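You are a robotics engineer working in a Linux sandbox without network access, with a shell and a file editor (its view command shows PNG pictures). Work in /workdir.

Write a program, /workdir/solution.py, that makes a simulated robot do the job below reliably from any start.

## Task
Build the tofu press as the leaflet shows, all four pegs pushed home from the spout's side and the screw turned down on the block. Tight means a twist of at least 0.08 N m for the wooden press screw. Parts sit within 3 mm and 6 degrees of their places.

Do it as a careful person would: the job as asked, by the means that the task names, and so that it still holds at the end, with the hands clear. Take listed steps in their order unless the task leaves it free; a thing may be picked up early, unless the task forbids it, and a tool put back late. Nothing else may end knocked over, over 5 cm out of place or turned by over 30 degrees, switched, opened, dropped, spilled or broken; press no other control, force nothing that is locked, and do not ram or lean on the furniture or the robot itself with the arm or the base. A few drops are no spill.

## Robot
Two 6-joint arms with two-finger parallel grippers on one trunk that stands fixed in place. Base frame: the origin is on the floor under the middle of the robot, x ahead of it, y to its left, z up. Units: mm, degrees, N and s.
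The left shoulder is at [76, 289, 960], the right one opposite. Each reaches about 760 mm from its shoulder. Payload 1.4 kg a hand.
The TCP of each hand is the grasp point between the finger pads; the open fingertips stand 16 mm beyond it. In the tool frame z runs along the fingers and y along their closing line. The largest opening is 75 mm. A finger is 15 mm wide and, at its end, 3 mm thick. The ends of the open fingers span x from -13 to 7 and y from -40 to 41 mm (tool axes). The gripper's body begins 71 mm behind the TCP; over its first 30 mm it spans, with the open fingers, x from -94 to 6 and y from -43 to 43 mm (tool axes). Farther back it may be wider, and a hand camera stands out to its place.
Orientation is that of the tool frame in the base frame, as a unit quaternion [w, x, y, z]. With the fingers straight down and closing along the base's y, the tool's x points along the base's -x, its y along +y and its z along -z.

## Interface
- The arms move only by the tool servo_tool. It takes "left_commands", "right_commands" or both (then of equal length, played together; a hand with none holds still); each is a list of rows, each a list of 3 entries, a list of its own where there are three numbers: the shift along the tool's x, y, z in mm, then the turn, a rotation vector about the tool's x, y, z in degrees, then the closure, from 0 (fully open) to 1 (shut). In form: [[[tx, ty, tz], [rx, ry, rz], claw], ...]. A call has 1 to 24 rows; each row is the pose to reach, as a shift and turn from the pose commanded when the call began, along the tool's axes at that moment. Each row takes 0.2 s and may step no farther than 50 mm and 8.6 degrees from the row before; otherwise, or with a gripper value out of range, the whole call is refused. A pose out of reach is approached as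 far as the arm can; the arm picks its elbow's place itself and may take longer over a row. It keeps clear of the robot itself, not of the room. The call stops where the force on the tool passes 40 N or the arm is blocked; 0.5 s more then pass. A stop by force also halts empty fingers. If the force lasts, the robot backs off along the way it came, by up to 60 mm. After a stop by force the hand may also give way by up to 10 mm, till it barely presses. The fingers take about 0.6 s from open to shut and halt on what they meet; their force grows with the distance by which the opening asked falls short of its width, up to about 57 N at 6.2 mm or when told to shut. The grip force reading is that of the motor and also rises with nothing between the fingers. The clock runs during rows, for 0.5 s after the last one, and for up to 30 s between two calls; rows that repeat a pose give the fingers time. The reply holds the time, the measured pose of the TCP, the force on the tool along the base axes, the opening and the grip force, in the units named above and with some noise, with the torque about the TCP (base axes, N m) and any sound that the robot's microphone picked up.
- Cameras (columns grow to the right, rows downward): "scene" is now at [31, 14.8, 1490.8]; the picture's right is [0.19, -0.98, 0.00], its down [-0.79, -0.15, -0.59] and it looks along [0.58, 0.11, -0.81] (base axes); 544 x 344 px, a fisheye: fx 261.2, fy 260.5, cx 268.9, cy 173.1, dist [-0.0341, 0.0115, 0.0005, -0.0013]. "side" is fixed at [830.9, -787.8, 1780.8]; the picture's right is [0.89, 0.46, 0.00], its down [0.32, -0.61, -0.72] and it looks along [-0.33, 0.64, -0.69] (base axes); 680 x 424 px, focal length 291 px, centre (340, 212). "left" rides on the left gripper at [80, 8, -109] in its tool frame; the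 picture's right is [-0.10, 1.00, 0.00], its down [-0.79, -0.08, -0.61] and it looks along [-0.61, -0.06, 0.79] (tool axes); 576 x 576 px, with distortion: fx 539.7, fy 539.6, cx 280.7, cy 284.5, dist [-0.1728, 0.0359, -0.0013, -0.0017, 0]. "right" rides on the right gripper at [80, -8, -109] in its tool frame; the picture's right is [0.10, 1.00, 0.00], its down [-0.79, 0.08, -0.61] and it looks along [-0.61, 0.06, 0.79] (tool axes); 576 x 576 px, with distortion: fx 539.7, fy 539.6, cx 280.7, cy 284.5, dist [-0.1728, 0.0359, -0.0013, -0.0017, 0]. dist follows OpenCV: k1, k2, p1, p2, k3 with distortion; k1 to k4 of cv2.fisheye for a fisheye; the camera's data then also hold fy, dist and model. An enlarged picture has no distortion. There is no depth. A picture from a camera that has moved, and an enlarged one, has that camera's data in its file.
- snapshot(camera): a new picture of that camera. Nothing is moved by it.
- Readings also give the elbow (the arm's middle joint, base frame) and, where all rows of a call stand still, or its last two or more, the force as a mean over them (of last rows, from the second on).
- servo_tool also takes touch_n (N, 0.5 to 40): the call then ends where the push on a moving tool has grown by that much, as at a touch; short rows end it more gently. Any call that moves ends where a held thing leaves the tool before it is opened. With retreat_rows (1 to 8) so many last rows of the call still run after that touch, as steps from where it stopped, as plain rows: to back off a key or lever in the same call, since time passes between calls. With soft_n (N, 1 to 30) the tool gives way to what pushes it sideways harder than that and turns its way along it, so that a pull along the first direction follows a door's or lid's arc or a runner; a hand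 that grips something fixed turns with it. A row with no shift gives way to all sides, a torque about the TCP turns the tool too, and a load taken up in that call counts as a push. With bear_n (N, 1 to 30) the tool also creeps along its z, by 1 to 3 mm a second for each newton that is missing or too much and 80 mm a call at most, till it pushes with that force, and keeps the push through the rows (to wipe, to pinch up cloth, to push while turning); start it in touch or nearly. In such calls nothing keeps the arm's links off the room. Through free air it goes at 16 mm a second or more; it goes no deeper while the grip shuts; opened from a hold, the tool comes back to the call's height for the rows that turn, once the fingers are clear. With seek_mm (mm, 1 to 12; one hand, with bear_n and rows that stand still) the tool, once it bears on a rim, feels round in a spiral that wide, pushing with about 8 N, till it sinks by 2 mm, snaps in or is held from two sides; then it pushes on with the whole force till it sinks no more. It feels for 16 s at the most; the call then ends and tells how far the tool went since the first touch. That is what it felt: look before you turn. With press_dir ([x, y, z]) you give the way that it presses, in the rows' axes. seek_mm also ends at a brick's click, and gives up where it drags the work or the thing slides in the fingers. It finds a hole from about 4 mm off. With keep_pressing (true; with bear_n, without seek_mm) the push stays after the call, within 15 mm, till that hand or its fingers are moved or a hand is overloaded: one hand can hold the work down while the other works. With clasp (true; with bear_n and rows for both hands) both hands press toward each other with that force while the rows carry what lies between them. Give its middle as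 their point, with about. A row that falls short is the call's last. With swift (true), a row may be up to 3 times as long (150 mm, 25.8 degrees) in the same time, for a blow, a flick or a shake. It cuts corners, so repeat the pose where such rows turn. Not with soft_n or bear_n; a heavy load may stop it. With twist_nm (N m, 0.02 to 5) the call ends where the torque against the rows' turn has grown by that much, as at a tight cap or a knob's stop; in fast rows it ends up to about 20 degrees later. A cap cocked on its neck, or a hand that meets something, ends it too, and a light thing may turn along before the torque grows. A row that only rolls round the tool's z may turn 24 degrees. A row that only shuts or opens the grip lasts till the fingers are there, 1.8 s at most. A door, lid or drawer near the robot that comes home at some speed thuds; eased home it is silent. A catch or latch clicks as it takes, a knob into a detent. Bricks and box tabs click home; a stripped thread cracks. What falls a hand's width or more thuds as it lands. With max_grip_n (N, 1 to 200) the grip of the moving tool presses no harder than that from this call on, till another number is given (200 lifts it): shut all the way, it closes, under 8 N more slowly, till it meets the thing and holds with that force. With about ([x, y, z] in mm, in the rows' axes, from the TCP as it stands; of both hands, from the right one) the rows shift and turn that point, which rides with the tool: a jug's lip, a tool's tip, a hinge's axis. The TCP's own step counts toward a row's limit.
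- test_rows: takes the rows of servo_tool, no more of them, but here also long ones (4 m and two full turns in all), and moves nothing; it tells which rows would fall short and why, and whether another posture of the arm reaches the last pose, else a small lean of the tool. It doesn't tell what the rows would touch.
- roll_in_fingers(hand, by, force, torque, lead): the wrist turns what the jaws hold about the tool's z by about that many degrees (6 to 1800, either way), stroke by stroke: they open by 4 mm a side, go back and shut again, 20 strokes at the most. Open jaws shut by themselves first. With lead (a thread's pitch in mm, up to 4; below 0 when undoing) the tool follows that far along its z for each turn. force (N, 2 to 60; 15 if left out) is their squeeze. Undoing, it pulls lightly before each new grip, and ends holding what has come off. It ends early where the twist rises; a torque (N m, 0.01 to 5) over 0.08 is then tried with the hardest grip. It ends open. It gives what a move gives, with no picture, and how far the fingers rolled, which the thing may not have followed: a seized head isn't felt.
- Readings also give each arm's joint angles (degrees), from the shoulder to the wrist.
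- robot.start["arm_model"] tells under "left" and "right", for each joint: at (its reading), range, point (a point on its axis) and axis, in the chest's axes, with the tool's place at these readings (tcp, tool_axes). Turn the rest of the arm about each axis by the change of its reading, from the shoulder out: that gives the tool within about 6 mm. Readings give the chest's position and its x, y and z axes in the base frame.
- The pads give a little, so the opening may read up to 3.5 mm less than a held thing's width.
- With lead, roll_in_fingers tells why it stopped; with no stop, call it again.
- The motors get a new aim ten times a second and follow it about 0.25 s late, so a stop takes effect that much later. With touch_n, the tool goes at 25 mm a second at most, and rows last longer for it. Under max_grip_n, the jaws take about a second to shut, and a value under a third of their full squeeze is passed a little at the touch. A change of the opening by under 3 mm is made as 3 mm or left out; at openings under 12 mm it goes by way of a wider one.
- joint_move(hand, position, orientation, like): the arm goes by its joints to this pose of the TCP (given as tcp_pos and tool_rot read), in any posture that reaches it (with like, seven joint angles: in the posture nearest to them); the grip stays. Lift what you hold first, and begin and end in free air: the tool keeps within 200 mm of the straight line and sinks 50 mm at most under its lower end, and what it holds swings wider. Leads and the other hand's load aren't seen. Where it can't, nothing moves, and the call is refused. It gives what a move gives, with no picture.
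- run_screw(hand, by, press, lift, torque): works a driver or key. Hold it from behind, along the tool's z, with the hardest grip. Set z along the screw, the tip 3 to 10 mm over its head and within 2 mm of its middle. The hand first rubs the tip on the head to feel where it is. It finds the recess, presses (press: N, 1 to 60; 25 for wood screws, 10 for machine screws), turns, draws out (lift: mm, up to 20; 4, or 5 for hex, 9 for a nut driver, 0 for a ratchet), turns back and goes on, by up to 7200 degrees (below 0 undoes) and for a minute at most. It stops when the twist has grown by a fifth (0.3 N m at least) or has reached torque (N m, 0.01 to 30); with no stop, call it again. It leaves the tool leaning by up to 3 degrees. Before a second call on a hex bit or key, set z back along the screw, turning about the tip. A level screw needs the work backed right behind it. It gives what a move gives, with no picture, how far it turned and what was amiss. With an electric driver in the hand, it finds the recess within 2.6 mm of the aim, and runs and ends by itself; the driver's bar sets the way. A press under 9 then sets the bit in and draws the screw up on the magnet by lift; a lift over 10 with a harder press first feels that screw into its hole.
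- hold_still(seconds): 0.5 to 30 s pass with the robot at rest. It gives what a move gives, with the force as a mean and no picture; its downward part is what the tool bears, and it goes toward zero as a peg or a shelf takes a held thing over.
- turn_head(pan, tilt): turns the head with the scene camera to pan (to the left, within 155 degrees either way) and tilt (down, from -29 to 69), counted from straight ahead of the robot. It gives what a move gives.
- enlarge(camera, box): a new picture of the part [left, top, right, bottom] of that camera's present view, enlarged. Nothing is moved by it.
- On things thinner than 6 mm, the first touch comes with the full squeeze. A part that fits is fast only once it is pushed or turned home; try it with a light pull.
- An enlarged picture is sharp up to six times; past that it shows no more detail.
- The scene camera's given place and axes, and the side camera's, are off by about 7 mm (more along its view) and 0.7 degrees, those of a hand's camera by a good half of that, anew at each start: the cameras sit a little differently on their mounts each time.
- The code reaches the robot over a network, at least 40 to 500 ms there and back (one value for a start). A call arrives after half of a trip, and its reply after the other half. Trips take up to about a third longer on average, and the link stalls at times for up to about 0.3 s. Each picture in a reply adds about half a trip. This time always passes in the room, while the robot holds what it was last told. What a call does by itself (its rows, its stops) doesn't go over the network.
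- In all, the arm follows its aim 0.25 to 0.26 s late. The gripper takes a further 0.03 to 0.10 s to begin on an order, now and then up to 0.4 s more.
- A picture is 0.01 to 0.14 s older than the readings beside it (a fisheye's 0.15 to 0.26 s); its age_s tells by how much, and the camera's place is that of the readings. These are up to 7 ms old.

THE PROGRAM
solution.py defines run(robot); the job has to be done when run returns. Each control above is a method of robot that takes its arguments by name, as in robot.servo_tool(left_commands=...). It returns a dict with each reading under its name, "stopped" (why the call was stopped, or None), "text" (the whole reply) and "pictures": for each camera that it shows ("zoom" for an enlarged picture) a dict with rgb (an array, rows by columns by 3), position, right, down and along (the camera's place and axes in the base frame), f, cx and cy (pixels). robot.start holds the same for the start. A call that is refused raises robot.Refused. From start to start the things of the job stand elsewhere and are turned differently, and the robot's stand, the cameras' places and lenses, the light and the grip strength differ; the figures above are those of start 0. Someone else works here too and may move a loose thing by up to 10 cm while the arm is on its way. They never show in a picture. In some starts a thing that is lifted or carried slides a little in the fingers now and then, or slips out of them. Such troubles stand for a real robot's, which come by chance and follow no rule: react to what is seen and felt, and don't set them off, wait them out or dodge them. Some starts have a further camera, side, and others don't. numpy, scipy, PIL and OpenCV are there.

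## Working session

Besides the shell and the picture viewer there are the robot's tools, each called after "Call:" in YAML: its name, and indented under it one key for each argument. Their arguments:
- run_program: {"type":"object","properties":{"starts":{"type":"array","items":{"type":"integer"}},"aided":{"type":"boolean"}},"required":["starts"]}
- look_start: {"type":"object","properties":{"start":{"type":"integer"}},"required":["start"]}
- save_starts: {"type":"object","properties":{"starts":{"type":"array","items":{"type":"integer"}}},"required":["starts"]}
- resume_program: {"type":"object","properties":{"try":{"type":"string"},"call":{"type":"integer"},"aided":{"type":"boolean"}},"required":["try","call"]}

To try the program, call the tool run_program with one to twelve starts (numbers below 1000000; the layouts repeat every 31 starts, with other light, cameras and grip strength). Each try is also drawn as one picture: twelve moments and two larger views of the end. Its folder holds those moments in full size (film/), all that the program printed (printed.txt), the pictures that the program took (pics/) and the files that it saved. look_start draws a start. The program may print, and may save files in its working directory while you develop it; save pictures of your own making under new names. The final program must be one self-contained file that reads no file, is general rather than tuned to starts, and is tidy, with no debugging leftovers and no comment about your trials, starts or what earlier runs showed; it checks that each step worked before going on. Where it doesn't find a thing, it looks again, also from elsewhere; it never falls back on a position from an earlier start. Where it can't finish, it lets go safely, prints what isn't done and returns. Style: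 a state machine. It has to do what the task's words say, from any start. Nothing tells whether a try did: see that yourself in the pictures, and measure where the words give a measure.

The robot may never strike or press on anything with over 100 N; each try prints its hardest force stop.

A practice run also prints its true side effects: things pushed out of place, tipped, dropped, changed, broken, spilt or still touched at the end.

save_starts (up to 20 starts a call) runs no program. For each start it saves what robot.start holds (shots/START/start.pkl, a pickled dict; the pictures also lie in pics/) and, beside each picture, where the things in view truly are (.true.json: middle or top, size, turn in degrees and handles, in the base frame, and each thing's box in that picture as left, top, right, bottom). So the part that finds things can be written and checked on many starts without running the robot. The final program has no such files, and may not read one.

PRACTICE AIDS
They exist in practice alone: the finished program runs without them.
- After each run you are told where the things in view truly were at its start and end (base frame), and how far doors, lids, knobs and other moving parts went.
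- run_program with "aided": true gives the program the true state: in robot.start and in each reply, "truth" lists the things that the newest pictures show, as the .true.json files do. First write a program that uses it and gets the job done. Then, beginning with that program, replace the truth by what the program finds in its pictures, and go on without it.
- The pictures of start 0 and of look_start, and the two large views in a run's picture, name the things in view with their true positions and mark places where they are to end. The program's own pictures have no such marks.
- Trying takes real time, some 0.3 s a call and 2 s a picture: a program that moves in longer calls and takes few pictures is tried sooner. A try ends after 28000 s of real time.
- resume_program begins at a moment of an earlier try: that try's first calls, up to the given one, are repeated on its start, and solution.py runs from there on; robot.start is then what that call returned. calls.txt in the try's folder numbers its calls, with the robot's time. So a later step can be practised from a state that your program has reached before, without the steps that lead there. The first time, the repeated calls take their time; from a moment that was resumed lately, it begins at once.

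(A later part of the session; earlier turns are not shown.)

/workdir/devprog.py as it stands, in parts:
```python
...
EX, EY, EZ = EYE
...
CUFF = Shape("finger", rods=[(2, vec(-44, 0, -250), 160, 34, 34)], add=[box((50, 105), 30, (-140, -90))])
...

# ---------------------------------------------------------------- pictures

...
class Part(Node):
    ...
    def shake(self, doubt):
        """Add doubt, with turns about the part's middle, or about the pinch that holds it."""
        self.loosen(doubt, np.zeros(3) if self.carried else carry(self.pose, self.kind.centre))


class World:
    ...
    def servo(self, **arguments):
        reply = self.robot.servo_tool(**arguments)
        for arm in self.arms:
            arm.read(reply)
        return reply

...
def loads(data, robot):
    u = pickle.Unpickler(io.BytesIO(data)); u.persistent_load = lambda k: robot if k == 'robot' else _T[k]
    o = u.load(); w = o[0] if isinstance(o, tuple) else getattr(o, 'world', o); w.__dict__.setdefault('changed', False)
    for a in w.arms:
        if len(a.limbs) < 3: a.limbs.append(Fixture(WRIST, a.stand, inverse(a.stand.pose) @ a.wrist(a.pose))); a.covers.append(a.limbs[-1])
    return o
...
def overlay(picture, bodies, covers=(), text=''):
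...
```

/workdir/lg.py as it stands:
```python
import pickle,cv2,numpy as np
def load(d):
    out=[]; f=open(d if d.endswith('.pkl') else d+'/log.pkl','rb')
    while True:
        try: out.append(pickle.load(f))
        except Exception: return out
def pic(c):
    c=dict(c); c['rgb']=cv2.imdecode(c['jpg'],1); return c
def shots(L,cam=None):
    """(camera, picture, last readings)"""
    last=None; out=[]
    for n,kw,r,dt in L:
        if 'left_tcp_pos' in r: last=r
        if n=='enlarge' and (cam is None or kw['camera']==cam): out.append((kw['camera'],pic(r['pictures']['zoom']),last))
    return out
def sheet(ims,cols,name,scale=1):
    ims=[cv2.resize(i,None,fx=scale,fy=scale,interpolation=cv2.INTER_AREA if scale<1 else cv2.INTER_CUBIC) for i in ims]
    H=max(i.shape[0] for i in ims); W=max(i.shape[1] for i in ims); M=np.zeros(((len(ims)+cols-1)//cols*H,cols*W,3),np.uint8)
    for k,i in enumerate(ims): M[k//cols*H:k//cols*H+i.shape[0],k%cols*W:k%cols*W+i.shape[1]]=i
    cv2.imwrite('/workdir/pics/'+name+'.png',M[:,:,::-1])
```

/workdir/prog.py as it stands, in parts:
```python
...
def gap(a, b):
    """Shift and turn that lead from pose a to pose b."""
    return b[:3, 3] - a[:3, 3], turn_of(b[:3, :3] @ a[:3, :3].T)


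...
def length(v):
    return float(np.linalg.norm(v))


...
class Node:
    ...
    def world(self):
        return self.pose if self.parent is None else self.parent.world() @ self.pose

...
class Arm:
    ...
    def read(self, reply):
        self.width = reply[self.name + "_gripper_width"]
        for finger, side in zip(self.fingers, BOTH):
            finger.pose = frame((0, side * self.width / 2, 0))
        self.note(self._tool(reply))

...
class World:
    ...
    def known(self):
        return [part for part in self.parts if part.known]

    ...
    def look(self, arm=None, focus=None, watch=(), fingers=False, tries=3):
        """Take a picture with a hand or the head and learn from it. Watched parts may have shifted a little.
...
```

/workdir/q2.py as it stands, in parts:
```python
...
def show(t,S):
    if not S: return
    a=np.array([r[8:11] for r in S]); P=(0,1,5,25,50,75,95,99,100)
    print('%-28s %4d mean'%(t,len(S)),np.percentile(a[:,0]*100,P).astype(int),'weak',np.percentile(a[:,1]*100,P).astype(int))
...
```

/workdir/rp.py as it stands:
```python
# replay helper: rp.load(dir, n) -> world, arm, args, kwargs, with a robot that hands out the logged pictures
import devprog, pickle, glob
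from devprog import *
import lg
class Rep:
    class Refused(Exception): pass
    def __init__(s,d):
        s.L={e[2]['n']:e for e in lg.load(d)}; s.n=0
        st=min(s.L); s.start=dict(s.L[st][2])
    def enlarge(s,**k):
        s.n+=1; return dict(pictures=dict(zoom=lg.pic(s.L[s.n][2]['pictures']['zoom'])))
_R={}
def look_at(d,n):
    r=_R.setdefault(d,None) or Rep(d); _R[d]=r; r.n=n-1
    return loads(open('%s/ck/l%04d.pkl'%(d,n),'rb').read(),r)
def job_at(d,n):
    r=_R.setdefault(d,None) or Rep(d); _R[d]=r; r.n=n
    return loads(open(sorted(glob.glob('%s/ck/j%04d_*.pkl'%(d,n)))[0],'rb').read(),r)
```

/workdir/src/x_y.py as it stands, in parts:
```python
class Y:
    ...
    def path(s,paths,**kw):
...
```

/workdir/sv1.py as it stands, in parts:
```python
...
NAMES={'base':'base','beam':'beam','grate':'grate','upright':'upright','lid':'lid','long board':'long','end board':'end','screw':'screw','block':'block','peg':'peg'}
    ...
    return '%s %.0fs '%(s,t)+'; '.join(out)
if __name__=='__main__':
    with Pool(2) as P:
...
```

```bash
cd /workdir; cat > h5.py <<'E'
import sys,lg,numpy as np
d=sys.argv[1]; L={r['n']:r for _,kw,r,_ in lg.load('runs/'+d)}
lo,hi=(int(a) for a in sys.argv[2:4]) if len(sys.argv)>2 else (0,9999)
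for l in open('runs/'+d+'/dev.txt').read().split('\n'):
    if not l[:4].strip().isdigit(): continue
    n=int(l.split()[0])
    if not lo<=n<=hi: continue
    if any(k in l for k in ('PRESS','OBSERVE','ENTER','ALIGN','WITHDRAW')):
        t=L[n].get('truth') or []; s=''
        lg_=[x for x in t if 'long' in x['name'] and abs(x['centre'][2]-795)<4]; e=[x for x in t if 'end' in x['name']]
        if len(lg_)==2 and e and 'OBS' in l:
            c=np.mean([x['centre'] for x in lg_],0); e=min(e,key=lambda x:abs(x['centre'][2]-838)); a=np.radians(lg_[0]['yaw']%180-90); v=np.array(e['centre'])-c
            s='true x %.1f left %d tilts %s'%(v[0]*np.cos(a)+v[1]*np.sin(a),e['centre'][2]-799,[x['tilt'] for x in lg_])
        print(n,l[13:l.index('tips')].strip(),s)
    elif 'RESULT' in l or 'TROUBLE' in l: print(l)
E
python h5.py 021_start68; python h5.py 022_start44 | head -90
```

```text
92 OBSERVE rel [ 1.1 -2.  64.7] [-12.1   0.2   0.1] true x 6.0 left 67 tilts [0, 0]
92 ALIGN rel [ 1.1 -2.  64.7] [-12.1   0.2   0.1] 
93 ENTER rel [ 1.  -1.2 54.6] [-0.1 -0.4 -0.3] 
94 PRESS rel [-1.8  1.5 42.8] [-0.   0.6  0.1] 
95 PRESS rel [-1.2 -2.1 31.4] [-0.2  0.6 -0.3] 
97 OBSERVE rel [-1.5 -1.4 31.2] [-0.2  0.9  0.3] true x 4.0 left 34 tilts [0, 0]
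98 PRESS rel [ 2.7  1.2 29.3] [ 0.5 -1.5 -0.2] 
99 PRESS rel [ 1.3  0.8 28. ] [ 0.  -1.6 -0. ] 
100 PRESS rel [-1.1  1.2 27.2] [ 0.7 -1.1 -0.1] 
101 PRESS rel [-1.6  0.7 26.7] [ 0.4 -1.1  0.2] 
103 OBSERVE rel [-3.  -1.  27.3] [0.3 1.  0.4] true x 3.5 left 30 tilts [0, 0]
104 PRESS rel [ 0.4 -0.1 29.1] [ 0.  -1.6 -0.1] 
105 PRESS rel [ 0.6 -0.1 28.8] [ 0.3 -1.6 -0.1] 
106 PRESS rel [-3.6 -0.3 25.3] [ 0.3 -0.9  0.2] 
107 PRESS rel [ 4.7 -1.6 25.6] [ 0.2 -1.4 -0.4] 
108 WITHDRAW rel [ 3.8  1.5 66.9] [ 0.3 -1.   0.1] 
 109  181.9 RESULT (True, True, 9, [16, 9]) [-0.9 -0.2  0. ]
119 OBSERVE rel [ 0.1 -2.9 62.4] [-11.9   0.2   0.2] true x 2.4 left 62 tilts [0, 0]
123 ALIGN rel [ 1.6 -3.9 69.4] [-12.3  -0.2  -0. ] 
124 ENTER rel [ 0.3 -0.5 54.6] [-0.3 -0.3  0. ] 
125 PRESS rel [-1.2  0.5 45.5] [ 0.1 -0.1 -0.1] 
126 PRESS rel [-0.3  2.8 32.6] [0.1 0.1 0.3] 
129 OBSERVE rel [ 0.1  0.8 33.4] [0.  0.5 0. ] true x 2.5 left 33 tilts [0, 0]
130 PRESS rel [-4.6 -0.3 25.8] [-0.2 -0.3 -0.1] 
131 PRESS rel [-0.2  0.5 14.5] [ 0.2  0.1 -0.1] 
132 WITHDRAW rel [-0.4 -1.1 64.1] [-0.4 -0.2 -0.1] 
 133  230.5 RESULT (True, True, 1, [0, 0]) [-0.5  0.5  0. ]
136 OBSERVE rel [-1.2 -1.9 63.1] [-11.1  -0.3  -0.1] true x 0.3 left 63 tilts [0, 0]
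136 ALIGN rel [-1.2 -1.9 63.1] [-11.1  -0.3  -0.1] 
137 ENTER rel [ 0.9  0.4 56.4] [-0.8 -0.1  0.1] 
138 PRESS rel [ 1.2 -0.5 51.9] [-0.4 -0.3 -0.1] 
140 OBSERVE rel [ 0.1  0.2 52.5] [-1.   0.1 -0.5] true x 5.4 left 53 tilts [0, 0]
141 PRESS rel [-7.4  5.  30.4] [1.4 1.5 0.2] 
143 OBSERVE rel [-5.8  4.6 30.3] [1.  1.5 0.5] true x 0.4 left 30 tilts [0, 0]
144 PRESS rel [-3.6 -0.2 30.5] [ 0.1  0.2 -0.4] 
145 PRESS rel [ 0.7 -2.3 31.5] [-1.  -0.8  0. ] 
146 PRESS rel [ 1.7 -2.1 31.5] [-0.9 -0.7 -0.1] 
147 PRESS rel [ 0.8 -2.6 31.4] [-1.  -0.8 -0.1] 
149 OBSERVE rel [ 2.3 -0.1 31.1] [-0.5 -0.5 -0.6] true x 7.0 left 31 tilts [2, 0]
150 PRESS rel [ 0.6  0.3 31.5] [-0.6 -0.9 -0.1] 
151 PRESS rel [-0.1  0.2 31.9] [-0.8 -0.9  0.2] 
152 PRESS rel [-1.5 -0.1 31.5] [-0.8 -0.6  0. ] 
153 PRESS rel [-0.5 -0.2 31.4] [-0.9 -0.6 -0. ] 
155 OBSERVE rel [ 1.   0.5 31.2] [-0.9 -0.5 -0.1] true x 6.5 left 31 tilts [2, 0]
156 PRESS rel [-1.9  0.2 31.4] [-0.7 -0.8 -0. ] 
157 PRESS rel [-1.8  0.3 31.4] [-0.5 -0.5 -0.3] 
158 PRESS rel [ 2.5 -0.4 31.9] [-0.9 -0.8 -0.2] 
159 PRESS rel [ 1.6 -0.2 31.7] [-0.8 -0.8 -0.1] 
161 OBSERVE rel [ 2.7  0.5 31.5] [-0.9 -0.9  0.2] true x 9.0 left 32 tilts [0, 0]
162 PRESS rel [ 2.4  0.1 31.7] [-0.8 -0.8  0.1] 
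163 PRESS rel [ 0.8  0.1 31.3] [-0.6 -0.8  0.1] 
164 PRESS rel [ 1.5 -0.4 31.6] [-0.3 -0.8  0.1] 
165 PRESS rel [-0.7 -0.2 31.2] [-0.9 -0.6 -0. ] 
167 OBSERVE rel [ 1.1  0.5 31.2] [-1.1 -0.8  0.1] true x 7.0 left 31 tilts [0, 0]
168 WITHDRAW rel [-1.   0.4 63.2] [ 0.1  0.1 -0.2] 
 169  293.9 RESULT (True, False, 24, [0, 0]) [-0.5  0.5  0. ]
172 OBSERVE rel [-2.2 -3.4 66.2] [-11.7  -0.3  -0.1] true x 2.9 left 66 tilts [0, 0]
173 ALIGN rel [-0.3 -4.1 67.1] [-12.4  -0.2  -0.2] 
174 ENTER rel [ 0.7  0.1 55. ] [-0.6 -0.1 -0.1] 
175 PRESS rel [ 1.5 -1.2 50.5] [ 0.  -0.5  0.1] 
177 OBSERVE rel [ 3.2  0.1 50.9] [-0.1 -0.6  0.1] true x 9.0 left 51 tilts [0, 0]
178 PRESS rel [-7.   3.6 30.2] [1.4 1.2 0.1] 
180 OBSERVE rel [-5.4  3.8 30.3] [1.3 1.2 0.2] true x 0.9 left 30 tilts [1, 0]
181 PRESS rel [ 1.1 -0.9 31.5] [-0.4 -0.7 -0.1] 
182 PRESS rel [ 1.5 -0.9 31.8] [-0.7 -1.   0.1] 
183 PRESS rel [ 0.3 -0.7 31.5] [-0.8 -0.7  0.1] 
184 PRESS rel [ 0.5 -1.1 31.2] [-0.4 -0.5 -0.1] 
186 OBSERVE rel [ 0.7  0.2 30.9] [-0.3 -0.4 -0.2] true x 7.0 left 31 tilts [0, 0]
187 PRESS rel [ 0.8  0.2 31.5] [-0.7 -0.6 -0. ] 
188 PRESS rel [ 0.8  0.2 31.6] [-0.5 -0.8  0.1] 
189 PRESS rel [-2.  -0.1 31.6] [-0.8 -0.9  0.1] 
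190 PRESS rel [-0.3  0.  31.3] [-0.5 -0.5 -0.2] 
192 OBSERVE rel [ 0.9  0.7 31. ] [-0.7 -0.6 -0.1] true x 6.0 left 31 tilts [0, 0]
193 PRESS rel [ 0.1 -0.1 31.1] [-0.5 -0.4 -0.1] 
194 PRESS rel [ 0.4  0.  31.2] [-0.5 -0.5 -0.1] 
195 PRESS rel [ 0.4 -0.  31. ] [-0.7 -0.6 -0.1] 
196 PRESS rel [ 0.6 -0.1 31.1] [-0.7 -0.7 -0.2] 
198 OBSERVE rel [ 1.   0.4 31. ] [-0.5 -0.5 -0.1] true x 7.0 left 31 tilts [0, 0]
199 PRESS rel [ 0.1  0.3 31.5] [-0.6 -0.8  0. ] 
200 PRESS rel [-0.8  0.1 31.8] [-0.8 -0.9 -0.1] 
201 PRESS rel [ 2.   0.2 31.2] [-0.6 -0.7 -0.1] 
202 PRESS rel [ 1.6  0.  31.2] [-0.7 -0.6 -0. ] 
204 OBSERVE rel [ 2.3  0.5 31.1] [-0.7 -0.6  0.1] true x 8.0 left 31 tilts [0, 0]
205 WITHDRAW rel [-0.6  1.  62.5] [ 0.1  0.  -0.1] 
 206  357.9 RESULT (True, False, 24, [0, 0]) [-0.5  0.5  0. ]
 209  360.1 TROUBLE: the end board is not where it was expected
```

```bash
cd /workdir; cat sh.py; python - <<'E'
import lg
for _,kw,r,_ in lg.load('runs/022_start44'):
    if r['n'] in (116,119,129,133,136,140,143,149,161):
        print(r['n'],[(x['name'][:5],x['centre'],x['yaw'],x['tilt']) for x in r.get('truth',[]) if any(k in x['name'] for k in('long','base')) or 'end' in x['name'] and x['centre'][2]>790])
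E
sed -n '/^ 13[3-9]\|^ 14[0-3]/p' runs/022_start44/dev.txt | cut -c1-230; python sh.py 022_start44 3 0.9 128 139 148 129 140 149
```

```text
import sys,cv2,lg
d=sys.argv[1]; cols=int(sys.argv[2]); sc=float(sys.argv[3])
import glob
ims=[cv2.imread(sorted(glob.glob('runs/%s/ov/%04d*.jpg'%(d,int(n))))[0])[:,:,::-1] for n in sys.argv[4:]]
ims=[cv2.resize(i,None,fx=576/i.shape[0],fy=576/i.shape[0],interpolation=cv2.INTER_AREA) for i in ims]
lg.sheet(ims,cols,'m',sc)
116 [('tofu ', [451.0, -57.0, 771.0], -92.0, 0), ('long ', [417.0, -55.0, 795.0], -92.0, 0), ('long ', [509.0, -59.0, 795.0], -92.0, 0), ('short', [465.0, -125.0, 874.0], 178.0, 12)]
119 [('tofu ', [451.0, -57.0, 771.0], -92.0, 0), ('long ', [417.0, -55.0, 795.0], -92.0, 0), ('long ', [509.0, -59.0, 795.0], -92.0, 0), ('short', [463.0, -125.0, 861.0], 178.0, 12)]
129 [('tofu ', [451.0, -57.0, 771.0], -92.0, 0), ('long ', [417.0, -55.0, 795.0], -92.0, 0), ('long ', [509.0, -58.0, 795.0], -92.0, 0), ('short', [463.0, -127.0, 832.0], 178.0, 1)]
133 [('tofu ', [451.0, -57.0, 771.0], -92.0, 0), ('long ', [417.0, -55.0, 795.0], -92.0, 0), ('long ', [509.0, -59.0, 795.0], -92.0, 0), ('short', [463.0, -129.0, 863.0], 178.0, 2)]
136 [('tofu ', [451.0, -57.0, 771.0], -92.0, 0), ('long ', [417.0, -55.0, 795.0], -92.0, 0), ('long ', [509.0, -59.0, 795.0], -92.0, 0), ('short', [461.0, -124.0, 862.0], 178.0, 12)]
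140 [('tofu ', [451.0, -57.0, 771.0], -92.0, 0), ('long ', [417.0, -56.0, 795.0], -92.0, 0), ('long ', [509.0, -58.0, 795.0], -92.0, 0), ('short', [466.0, -127.0, 852.0], 178.0, 2)]
143 [('tofu ', [451.0, -57.0, 771.0], -92.0, 0), ('long ', [417.0, -55.0, 795.0], -92.0, 0), ('long ', [509.0, -58.0, 795.0], -92.0, 0), ('short', [461.0, -124.0, 829.0], 179.0, 1)]
149 [('tofu ', [451.0, -57.0, 771.0], -92.0, 0), ('long ', [416.0, -56.0, 795.0], -92.0, 2), ('long ', [509.0, -59.0, 795.0], -92.0, 0), ('short', [467.0, -129.0, 830.0], 179.0, 2)]
161 [('tofu ', [451.0, -57.0, 771.0], -92.0, 0), ('long ', [417.0, -56.0, 795.0], -92.0, 0), ('long ', [508.0, -58.0, 795.0], -92.0, 0), ('short', [469.0, -128.0, 831.0], 179.0, 3)]
 133  230.5   look head 0.2s right:83 base:71 grate:83 lid:74 long:74 end:64  | 
 133  230.5 RESULT (True, True, 1, [0, 0]) [-0.5  0.5  0. ]
 134  232.7     move l 5 err [-0.9  0.6 -1. ] [ 0.6  0.1 -0. ]  bias [ 0.  -0.4  0.3 -0.2  0.1  0. ] F [ 0.4 -0.4 -0.3]  w 11.1
 135  232.7   look left 0.2s right:85 base:82 uprig:78 uprig:83 lid:92 long:80 long:82 end:54 hand [-0.3 -0.2 -0.6][ 0.1  0.  -0.1] | 
 136  232.7   look head 0.7s right:84 base:74 grate:85 uprig:75 uprig:98 lid:80 long:73 end!30  | 
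 136  232.7   OBSERVE rel [-1.2 -1.9 63.1] [-11.1  -0.3  -0.1] tips [-1.2 -2.1 62.3]
 136  232.7   ALIGN rel [-1.2 -1.9 63.1] [-11.1  -0.3  -0.1] tips [-1.2 -2.1 62.3]
 137  237.6     move l 14 err [0.5 0.8 3.9] [-0.8  0.   0. ]  bias [ 0.  -0.4  0.3 -0.2  0.1  0. ] F [-2.4  4.4 -1.7]  w 11.1
 137  237.6   ENTER rel [ 0.9  0.4 56.4] [-0.8 -0.1  0.1] tips [ 0.9  0.5 56.4]
 138  238.8     move l 2 err [ 1.  -0.2  4.3] [-0.4 -0.3 -0.1] push [ 0. -0. -0.] bias [ 0.  -0.4  0.3 -0.2  0.1  0. ] F [-1.6  3.5 -1.2]  w 11.1
 138  238.8   PRESS rel [ 1.2 -0.5 51.9] [-0.4 -0.3 -0.1] tips [ 1.3 -0.6 52.2]
 139  238.8   look left 0.9s right:82 base:81 uprig:81 uprig:87 lid:95 long:87 long:85 end:51 hand [ 2.6  1.1 -0. ][-0.2 -0.1  0.3] | end b[ 2.7 -0.3 -3.1][0.8 0.5 0.2]
 140  238.8   look head 0.2s right:87 base:71 grate:84 lid:80 long:78 end:43  | 
 140  238.8   OBSERVE rel [ 0.1  0.2 52.5] [-1.   0.1 -0.5] tips [ 0.1 -0.5 52.3]
 141  243.3     move l 11 err [ -5.2   4.6 -19.4] [1.4 1.5 0.3] push [ 0.  -0.  -1.6] bias [ 0.  -0.4  0.3 -0.2  0.1  0. ] F [ 2.6 -3.1  1.3]  w 11.1
 141  243.3   PRESS rel [-7.4  5.  30.4] [1.4 1.5 0.2] tips [-7.5  5.2 28.7]
 142  243.3   look left 0.8s right:74 base:74 uprig:79 uprig:91 long:63 long:76 end:42 hand [ 1.   0.1 -0.1][-0.   0.   0.1] | 
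 143  243.3   look head 0.6s right:90 base:73 grate:81 lid:72 long:64 end!37  | 
 143  243.3   OBSERVE rel [-5.8  4.6 30.3] [1.  1.5 0.5] tips [-5.8  5.2 28.6]
```

View /workdir/pics/m.png

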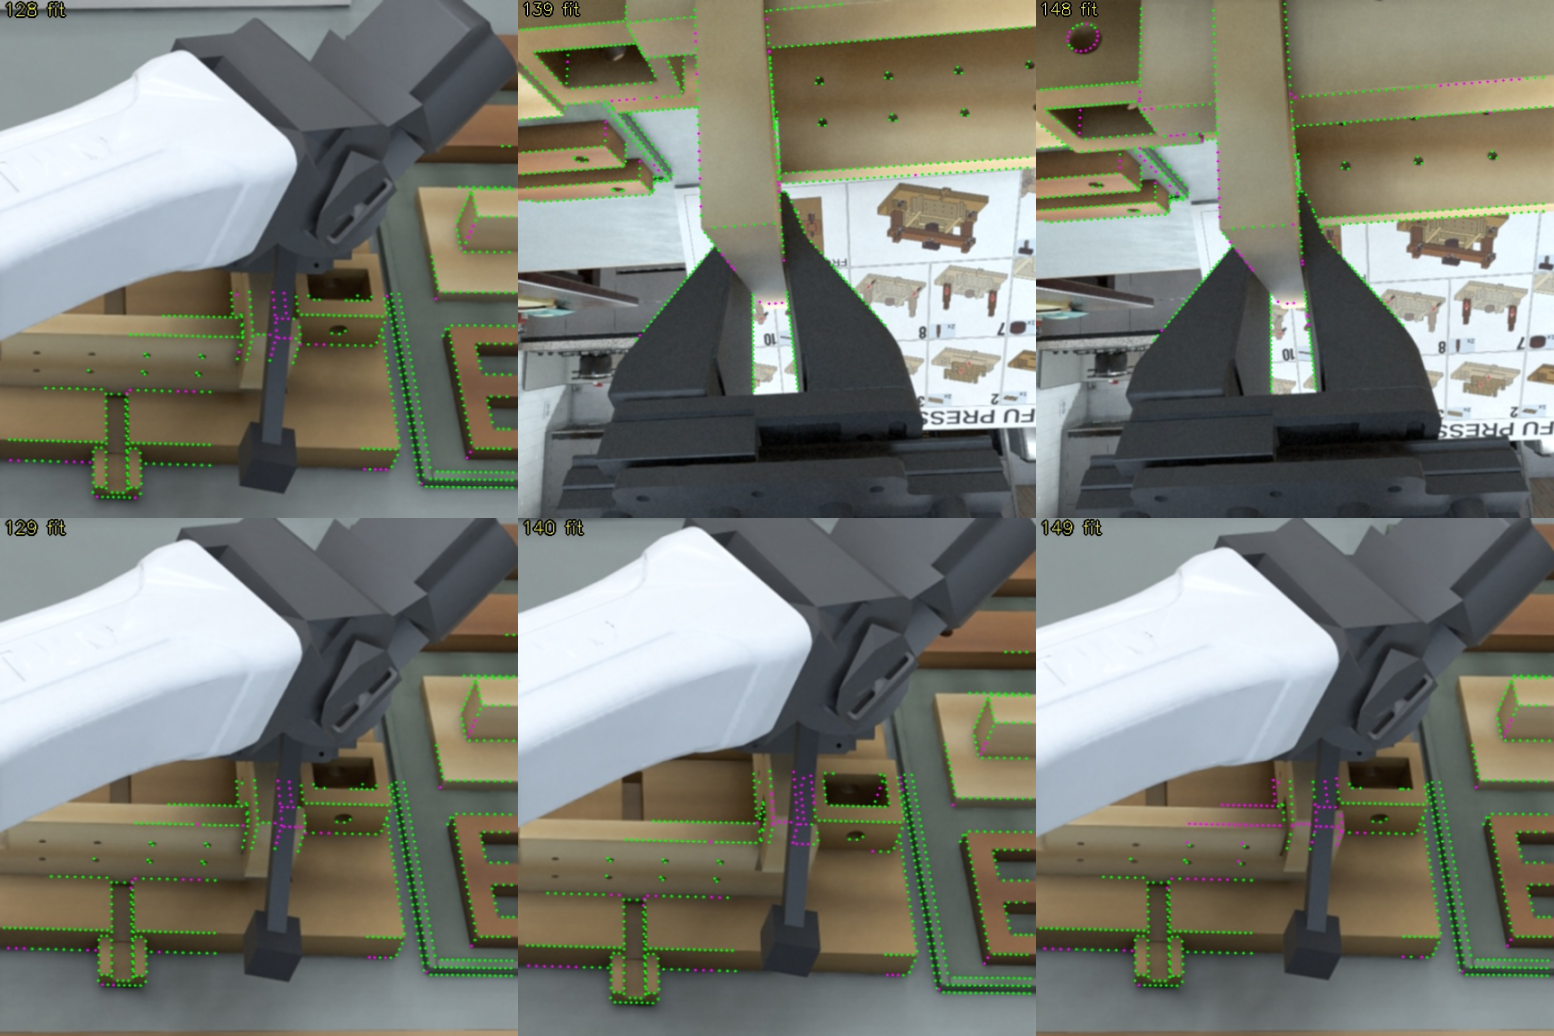

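```bash
cd /workdir; export OMP_NUM_THREADS=1; cat > h6.py <<'E'
import sys,lg,re,glob,numpy as np
for d in sorted(sum([glob.glob('runs/%s*'%a) for a in sys.argv[1:]],[])):
    L={r['n']:r for _,kw,r,_ in lg.load(d)}; T=open(d+'/dev.txt').read().split('\n'); on=False; out=''
    for l in T:
        if 'PLAN' in l:
            on='PLAN end board' in l and 'step None' not in l
            if on: out='%s %s s%s %s'%(d[5:8]+d[-2:],l.split()[0],l.split('step ')[1][0],l.split()[5][0]); k=0
        if on and 'OBSERVE' in l:
            n=int(l.split()[0]); t=L[n].get('truth') or []
            lo=[x for x in t if 'long' in x['name'] and abs(x['centre'][2]-795)<4]; e=[x for x in t if 'end' in x['name']]; b=[x for x in t if 'base' in x['name']]
            if b and e and k<4:
                b=b[0]; e=max(e,key=lambda x:x['centre'][2]); a=np.radians(b['yaw']%180-90); v=np.array(e['centre'])-b['centre']
                rel=[float(x) for x in re.findall(r'-?\d+\.\d*',l[l.index('rel'):l.index('tips')])]
                if e['centre'][2]>815:
                    k+=1; out+=' | %4.1f/%4.1f'%(v[0]*np.cos(a)+v[1]*np.sin(a)-11.5-rel[0]-30*np.radians(rel[4]), e['centre'][2]-799-rel[2])
        if on and ('SEATED' in l or 'TROUBLE' in l):
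            on=False
            if '|' in out: print(out,'ok' if 'SEATED' in l else 'FAIL')
E
python h6.py 017 020
```

```text
01733 115 s2 l |  1.0/-1.2 |  0.9/-0.3 |  1.8/-0.3 ok
01733 152 s3 l |  0.5/-1.3 ok
01736 154 s2 l |  0.7/-1.0 |  1.6/-0.6 |  1.5/ 0.5 |  1.8/-0.3 FAIL
01736 320 s2 l |  0.8/-3.3 |  2.4/-3.1 |  0.8/-2.2 ok
01736 364 s3 l |  0.4/-1.3 ok
01738 130 s2 l |  0.7/-1.3 ok
01738 158 s3 l |  1.0/-1.5 |  1.2/-1.0 ok
01739 123 s2 l | -0.7/-1.2 ok
01739 150 s3 l | -0.1/-0.8 ok
01742 222 s2 l | -0.0/-0.7 ok
01742 250 s3 l | -0.4/-1.9 |  0.8/-1.0 ok
01744 103 s2 l |  1.9/-0.7 | -3.9/-1.9 |  0.1/-1.7 | -0.1/-2.1 FAIL
01744 284 s2 l |  1.5/-1.7 |  2.2/-0.9 |  1.0/-1.1 | -3.9/ 0.0 FAIL
01744 383 s2 l |  0.9/-0.5 |  0.9/-1.8 |  0.3/-1.1 |  1.7/-0.8 FAIL
01744 526 s2 l | -0.2/-0.9 | -0.6/-0.7 |  1.3/ 0.2 ok
01744 572 s3 l | -0.6/-1.3 |  0.3/-1.2 ok
01746 99 s2 l |  1.2/-0.7 |  0.6/-0.5 ok
01746 134 s3 l |  1.4/-1.7 |  0.4/-0.5 ok
01747 109 s2 l | -0.9/-0.8 | -2.2/-4.0 | -0.3/-3.2 | -1.0/-3.1 FAIL
01747 239 s2 l | -1.0/-1.1 ok
01747 265 s3 l | -0.3/-1.9 ok
01748 104 s2 l |  1.3/-1.1 |  1.9/-0.6 |  2.1/-0.3 ok
01748 139 s3 l | -0.3/-1.5 ok
01749 102 s2 r | -1.6/-0.4 ok
01749 135 s3 l |  0.8/-1.8 ok
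01750 100 s2 l | -0.2/-0.6 ok
01750 127 s3 l |  0.4/-1.3 ok
02062 169 s2 l | -0.3/-0.4 |  0.1/-0.8 ok
02062 202 s3 l |  0.8/-1.1 |  0.9/-0.8 ok
02063 156 s2 l | -0.0/-0.5 |  1.2/-0.7 ok
02063 188 s3 l |  4.2/-2.6 |  3.3/-1.9 |  3.9/-2.6 FAIL
02063 231 s3 l | -0.0/-0.6 ok
02066 146 s2 l |  0.4/-0.9 ok
02068 70 s2 r |  4.6/ 1.8 |  5.5/ 2.4 |  5.8/ 2.3 |  5.0/ 2.6 FAIL
02068 238 s2 r |  0.5/-1.0 ok
02068 262 s3 l |  1.0/-0.6 ok
02071 113 s2 l |  0.2/-1.1 | -0.1/-0.6 |  1.5/-0.1 |  0.9/-1.2 FAIL
02071 189 s2 l | -0.3/-1.2 |  0.7/-0.8 ok
02072 105 s2 l |  2.7/-1.9 |  1.6/-1.4 |  1.0/-0.6 ok
02072 147 s3 l |  1.4/-0.6 ok
02073 119 s2 l | -0.3/-1.1 |  0.0/-0.1 |  0.0/-0.3 ok
02073 152 s3 l |  0.4/-0.9 ok
02074 119 s2 l |  0.7/-0.7 ok
02074 144 s3 l |  1.7/-1.8 ok
02076 140 s2 l |  2.3/-1.3 |  2.0/-1.1 ok
02076 173 s3 l |  0.8/-2.0 ok
02078 100 s2 l |  1.9/ 0.0 |  3.5/-0.3 ok
02078 131 s3 l | -0.2/-2.0 ok
02079 115 s2 l | -0.0/-1.2 ok
02079 141 s3 l |  0.3/-2.1 | -0.5/-0.6 ok
02080 130 s2 r | -0.5/-1.0 | -1.0/-0.8 |  0.2/-0.8 | -0.1/-1.1 FAIL
02080 324 s2 r |  1.4/-1.4 ok
02080 353 s3 l |  3.7/-3.0 |  4.2/-1.5 ok
```

```bash
cd /workdir; export OMP_NUM_THREADS=1; cat > h7.py <<'E'
# believed held part against truth, along a run
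from rp import *
import sys,os
d='runs/'+sys.argv[1]; r=Rep(d); T={int(l.split()[0]):l for l in open(d+'/dev.txt') if ' look ' in l}
ks=[n for n in range(int(sys.argv[2]),int(sys.argv[3])) if os.path.exists(d+'/ck/l%04d.pkl'%n)]
for n in ks:
    w,arm,a,k=look_at(d,n); w.look(arm,*a,**k); t=r.L[n][2].get('truth',[]); h=[x.held for x in w.arms if x.held] or k.get('watch')
    if not h: continue
    h=h[0]; e=[x for x in t if 'end' in x['name']]; 
    ref=[(p,min([x for x in t if key in x['name']],key=lambda x:length(x['centre']-p.middle))) for p in w.known() for key in [{'base':'base','long board':'long'}.get(p.name)] if key and any(key in x['name'] for x in t)]
    if e and ref:
        off=np.mean([x['centre']-p.middle for p,x in ref],0); e=min(e,key=lambda x:length(x['centre']-off-h.middle))
        print(n,(e['centre']-off-h.middle)@h.world()[:3,:3],'tilt',e['tilt'],'%.0f'%np.degrees(np.arccos(h.world()[2,2])),T[n][13:].split('hand')[0][-42:],T[n].split('|')[1].strip()[:60])
E
python h7.py 020_start68 70 96; python h7.py 020_start63 188 204;  python h7.py 020_start80 353 370
```

```text
70 [ -23.  -360.5  -18.4] tilt 0 0  grate:85 uprig:80 lid:89 long:94 long:70  
75 [0.2 0.9 0.8] tilt 0 0 d:67 screw:87 peg:67 peg:84 peg:74 peg:80  
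77 [0.4 0.9 0.8] tilt 0 0 d:70 screw:84 peg:68 peg:86 peg:76 peg:81  
86 [-1.4 -1.   2. ] tilt 0 1 d:84 end:57 screw:84 peg:85 peg:82 peg:77  end b[ 1.  -0.1 -1. ][ 0.   1.1 -0.1]
89 [-4.1 -1.   3.8] tilt 11 12  look right 0.2s long:89 long:98 end:56  end b[ 2.7 -0.3 -1.7][-0.2  0.7 -0.4]
91 [-4.5 -1.3  3.6] tilt 12 12  look right 0.1s long:87 long:87 end:57  
92 [-4.4 -1.2  3.6] tilt 12 12 0.2s right:92 base:81 long:83 long:81  | 
 
188 [-0.5  0.2  0.2] tilt 0 0  uprig:91 uprig:88 long:91 long:77 end:88  
191 [-0.  -0.2  0. ] tilt 9 10 :67 base:69 end:81 block:52 peg:77 peg:84  
193 [ 0.1 -0.3 -0. ] tilt 9 10 :67 base:69 end:66 block:51 peg:77 peg:86  
197 [-0.5  0.2 -2.2] tilt 10 10  look left 1.5s left:72 end:69 peg:82  end b[ 6.8 -1.5 -4.5][1.9 4.5 0.3]
200 [-3.8  0.2 -1.8] tilt 10 12 .3s left:86 base:85 long:80 end:61 end:63  
202 [-4.4 -0.2 -1.2] tilt 11 12 :88 base:82 long:95 long:82 end:60 end:71  
203 [-4.4 -0.2 -1.2] tilt 11 12 base:73 long:75 long:83 end!17 end:61  | 
 
353 [ 1.8  0.7 -0. ] tilt 0 0 3 base:70 uprig:84 long:92 long:87 end:82  
356 [1.2 1.6 0.7] tilt 0 0 g:70 end:64 end:89 block:68 peg:46 peg:52  
358 [1.1 1.7 0.7] tilt 0 0 g:66 end:64 end:87 block:72 peg:47 peg:51  
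362 [-2.   2.  -0.6] tilt 0 1 .2s left:71 base:79 long:58 end:75 peg:50  end b[ 2.1  0.2 -2.4][0.4 0.7 0.2]
365 [-3.3  0.6 -0.9] tilt 12 12 .2s left:92 base:84 long:86 end:71 end:67  
367 [-3.2 -0.1 -1.4] tilt 12 12 .2s left:91 base:85 long:89 end:75 end:70  
368 [-3.3 -0.3 -1.4] tilt 12 12 base:73 long:75 long:92 end:50 end:79  | 
 
```

```bash
cd /workdir; export OMP_NUM_THREADS=1; cat > h8.py <<'E'
# cache: lift look .. first OBSERVE of every fit
import glob,pickle,os,lg
out=[]
for d in sorted(glob.glob('runs/017_*')+glob.glob('runs/020_*')+glob.glob('runs/016_*')):
    L={r['n']:(nm,r) for nm,kw,r,_ in lg.load(d)}; T=open(d+'/dev.txt').read().split('\n'); kind=None; looks=[]; infit=False
    for l in T:
        if 'PLAN' in l: kind=l[12:].split('PLAN ')[1].split(' left')[0].split(' right')[0] if 'step None' not in l else None; looks=[]; infit=False; jaws=False
        if not kind: continue
        if 'jaws (0' in l: jaws=True
        if ' look ' in l and jaws: looks.append((int(l.split()[0]),infit))
        if l.endswith(' FIT'): infit=True
        if 'TROUBLE' in l: kind=None
        elif 'OBSERVE' in l and infit:
            a,b=looks[0][0],looks[-1][0]
            out.append(dict(d=d,kind=kind,looks=looks,calls={n:L[n] for n in range(a,b+1)},cks={n:open(d+'/ck/l%04d.pkl'%n,'rb').read() for n,_ in looks})); kind=None
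pickle.dump(out,open('fits.pkl','wb')); print(len(out))
E
python h8.py; cat > h9.py <<'E'
from devprog import *
import lg,sys
from sv1 import NAMES
class R:
    class Refused(Exception): pass
    def enlarge(s,**k): return dict(pictures=dict(zoom=lg.pic(s.r['pictures']['zoom'])))
def play(c,show=None):
    r=R(); n0=c['looks'][0][0]; w=loads(c['cks'][n0],r)[0]; arm=[a for a in w.arms if a.held][0]; h=arm.held; shaken=False; looks=dict(c['looks']); sc=[]
    for a in w.arms: a.covers[3].shape=CUFF
    for n in sorted(c['calls']):
        nm,r.r=c['calls'][n]
        if n in looks:
            if looks[n] and not shaken: h.shake(SHAKE); shaken=True
            w0,a0,a,k=loads(c['cks'][n],r); k=dict(k,watch=[w.parts[w0.parts.index(p)] for p in k.get('watch',())])
            before=h.pose; sc.append(w.look(a0 and w.arms[w0.arms.index(a0)],*a,**k).get(h,0))
            if show: show(w,n,h,before)
        elif nm=='servo_tool':
            for a in w.arms: a.read(r.r)
    t=r.r['truth']; b=[x for x in t if 'base' in x['name']]; e=[x for x in t if NAMES[h.name] in x['name']]
    if not b or not e: return None
    off=b[0]['centre']+1.5*EZ-w.base.middle; e=min(e,key=lambda x:length(x['centre']-off-h.middle))
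    return (e['centre']-off-h.middle)@w.base.world()[:3,:3],sc
SHAKE=[1.5,.1,1.5,.2,2.5,.2]
C=pickle.load(open('fits.pkl','rb'))
def stats(kinds,v=False):
    for kind in kinds:
        res=[(c,play(c)) for c in C if c['kind']==kind]; res=[(c,x) for c,x in res if x and length(x[0])<20]; E=np.array([x[0] for c,x in res])
        print(kind.ljust(10),len(E),'mean',E.mean(0),'sd',E.std(0),'n>2.5',(np.abs(E-np.median(E,0))>2.5).sum(0),'worst',[(c['d'][5:8]+c['d'][-2:],c['looks'][0][0],x[0].round(1).tolist()) for c,x in sorted(res,key=lambda e:-length(e[1][0]-np.median(E,0)))[:3]],flush=True)
if __name__=='__main__': stats(sys.argv[1:])
E
(python h9.py 'end board' 'long board' beam screw > o1.txt 2>&1 & python h9.py upright peg grate lid > o2.txt 2>&1; wait); cat o1.txt o2.txt
```

```text
492
upright    61 mean [-1.6 -0.3 -0.2] sd [1.3 0.6 0.4] n>2.5 [4 0 0] worst [('01636', 295, [-5.0, -0.5, -0.3]), ('01742', 378, [-4.7, 0.3, -0.2]), ('01637', 465, [1.0, 0.5, -1.3])]
peg        122 mean [ 0.1 -0.3 -0.7] sd [1.8 0.8 1.1] n>2.5 [21  2  8] worst [('01637', 557, [4.9, -5.0, -4.4]), ('01638', 751, [5.5, 0.4, -2.7]), ('01645', 524, [3.9, 3.3, -1.0])]
grate      31 mean [-0.3 -0.6 -0. ] sd [0.5 0.5 0.5] n>2.5 [0 0 0] worst [('01637', 343, [0.6, 0.4, -1.6]), ('01643', 186, [-1.4, -0.1, 0.6]), ('01750', 241, [0.6, -1.2, -0.5])]
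lid        31 mean [-0.5 -0.5  0.1] sd [0.5 0.4 0.3] n>2.5 [0 0 0] worst [('01638', 240, [-1.5, -0.6, -0.5]), ('02068', 345, [-1.4, -0.9, -0.0]), ('02079', 234, [-0.9, 0.4, -0.3])]
```

```bash
cd /workdir; export OMP_NUM_THREADS=1; ls -la fits.pkl; free -g | head -2; python - <<'E'
import pickle
C=pickle.load(open('/workdir/fits.pkl','rb'))
for k in set(c['kind'] for c in C): pickle.dump([c for c in C if c['kind']==k],open('/workdir/fits_%s.pkl'%k.replace(' ','_'),'wb'))
E
rm fits.pkl; sed -i "s/^C=pickle.load.*/cases=lambda kind: pickle.load(open('fits_%s.pkl'%kind.replace(' ','_'),'rb'))/; s/for c in C if c\['kind'\]==kind\]/for c in cases(kind)]/" h9.py
(python h9.py 'end board' screw > o1.txt 2>&1 & python h9.py 'long board' beam > o2.txt 2>&1; wait); cat o1.txt o2.txt; df -h /workdir | tail -1
```

```text
-rw-r--r-- 1 agent agent 2195284336 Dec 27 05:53 fits.pkl
               total        used        free      shared  buff/cache   available
Mem:               3           0           2           0           1           3
end board  77 mean [ 0.3 -0.1 -0.6] sd [1.  0.5 0.6] n>2.5 [2 0 0] worst [('02080', 362, [3.4, -0.1, -2.3]), ('02063', 197, [2.4, -1.3, -2.8]), ('01638', 133, [-1.7, -0.5, -2.4])]
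screw      26 mean [-2.6  0.2  0.7] sd [1.7 1.4 0.9] n>2.5 [2 1 1] worst [('02073', 520, [-8.9, -1.1, -2.8]), ('01746', 498, [-4.7, -1.4, 1.8]), ('01739', 500, [-1.9, -2.8, 1.4])]
long board 81 mean [ 0.1 -0.  -0.3] sd [0.6 0.9 0.5] n>2.5 [0 1 0] worst [('01639', 85, [2.5, 6.4, 0.7]), ('01742', 163, [1.1, 0.7, -2.3]), ('01747', 226, [0.5, 0.5, -2.1])]
beam       27 mean [-0.4 -0.3 -0.3] sd [0.4 0.8 0.7] n>2.5 [0 0 1] worst [('01742', 531, [0.2, -0.2, -3.1]), ('02068', 601, [-0.1, 1.5, -0.5]), ('01635', 453, [-0.8, 1.2, 0.6])]
/dev/vda        252G   25G   57G  31% /
```

```bash
cd /workdir; export OMP_NUM_THREADS=1; cat > i1.py <<'E'
from h9 import *
ims=[]
def show(w,n,h,before):
    print('  ',n,*gap(before,h.pose),'sd',np.sqrt(w.belief.cov.diagonal()[h.slot]))
old=World.picture
def pic(w,*a):
    w.pic=old(w,*a); return w.pic
World.picture=pic
def show2(w,n,h,before):
    show(w,n,h,before); ims.append(cv2.resize(overlay(w.pic,w.known(),[c for a in w.arms for c in (a.covers if w.pic.eye is not a.eye else a.covers[:3])],str(n)),(576,576)))
for c in cases('end board'):
    if (c['d'][5:8]+c['d'][-2:],c['looks'][0][0]) in (('02068',86),('02080',362),('02063',197)):
        print(c['d'],c['looks']); print(play(c,show2))
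lg.sheet(ims,4,'m',0.8)
E
python i1.py
```

```text
runs/020_start63 [(197, False), (200, True), (202, True), (203, True)]
   197 [ 3.4  0.2 -3.2] [0.3 3.2 0.3] sd [1.3 0.2 0.7 0.2 1.  0.2]
   200 [ 0.1 -0.1 -0.5] [ 0.2 -0.1 -0. ] sd [1.9 0.2 0.8 0.2 1.1 0.2]
   202 [-0.2 -0.1 -0.6] [ 0.2 -0.5 -0.1] sd [4.  0.3 1.1 0.3 1.3 0.3]
   203 [ 0.8 -0.   0. ] [-0.   0.3  0. ] sd [1.  0.2 1.  0.2 1.2 0.2]
(array([ 2.4, -1.3, -2.8]), [np.float64(0.43667267702971607), np.float64(0.5775744480298024), np.float64(0.6363171792586861), 0])
runs/020_start68 [(86, False), (89, True), (91, True), (92, True)]
   86 [ 0.4  0.  -0.5] [ 0.   1.1 -0. ] sd [1.3 0.2 0.6 0.2 1.  0.2]
   89 [-1.   0.1  0.6] [ 0.  -0.3  0.2] sd [1.6 0.2 0.6 0.2 1.2 0.2]
   91 [-0.3  0.  -0.1] [-0.  -0.2  0.1] sd [1.3 0.2 0.5 0.1 1.  0.2]
   92 [-0. -0.  0.] [ 0. -0.  0.] sd [1.3 0.2 0.5 0.1 1.  0.2]
(array([-0.2,  0.8,  0.4]), [np.float64(0.6387769865780217), np.float64(0.7184663100702674), np.float64(0.7969989753261603), 0])
runs/020_start80 [(362, False), (365, True), (367, True), (368, True)]
   362 [ 2.1  0.2 -2.3] [0.4 0.7 0.2] sd [0.5 0.2 0.5 0.2 0.3 0.2]
   365 [ 0.3 -0.1 -0.4] [ 0.1  0.  -0.1] sd [0.5 0.2 0.5 0.1 0.3 0.2]
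   367 [ 0.  0. -0.] [ 0.  0. -0.] sd [0.4 0.2 0.4 0.1 0.2 0.2]
   368 [-0.  -0.   0.1] [-0.  0.  0.] sd [0.4 0.2 0.4 0.1 0.2 0.2]
(array([ 3.4, -0.1, -2.3]), [np.float64(0.754280172590026), np.float64(0.7178650009762382), np.float64(0.7534687293317119), np.float64(0.501661229207601)])
```

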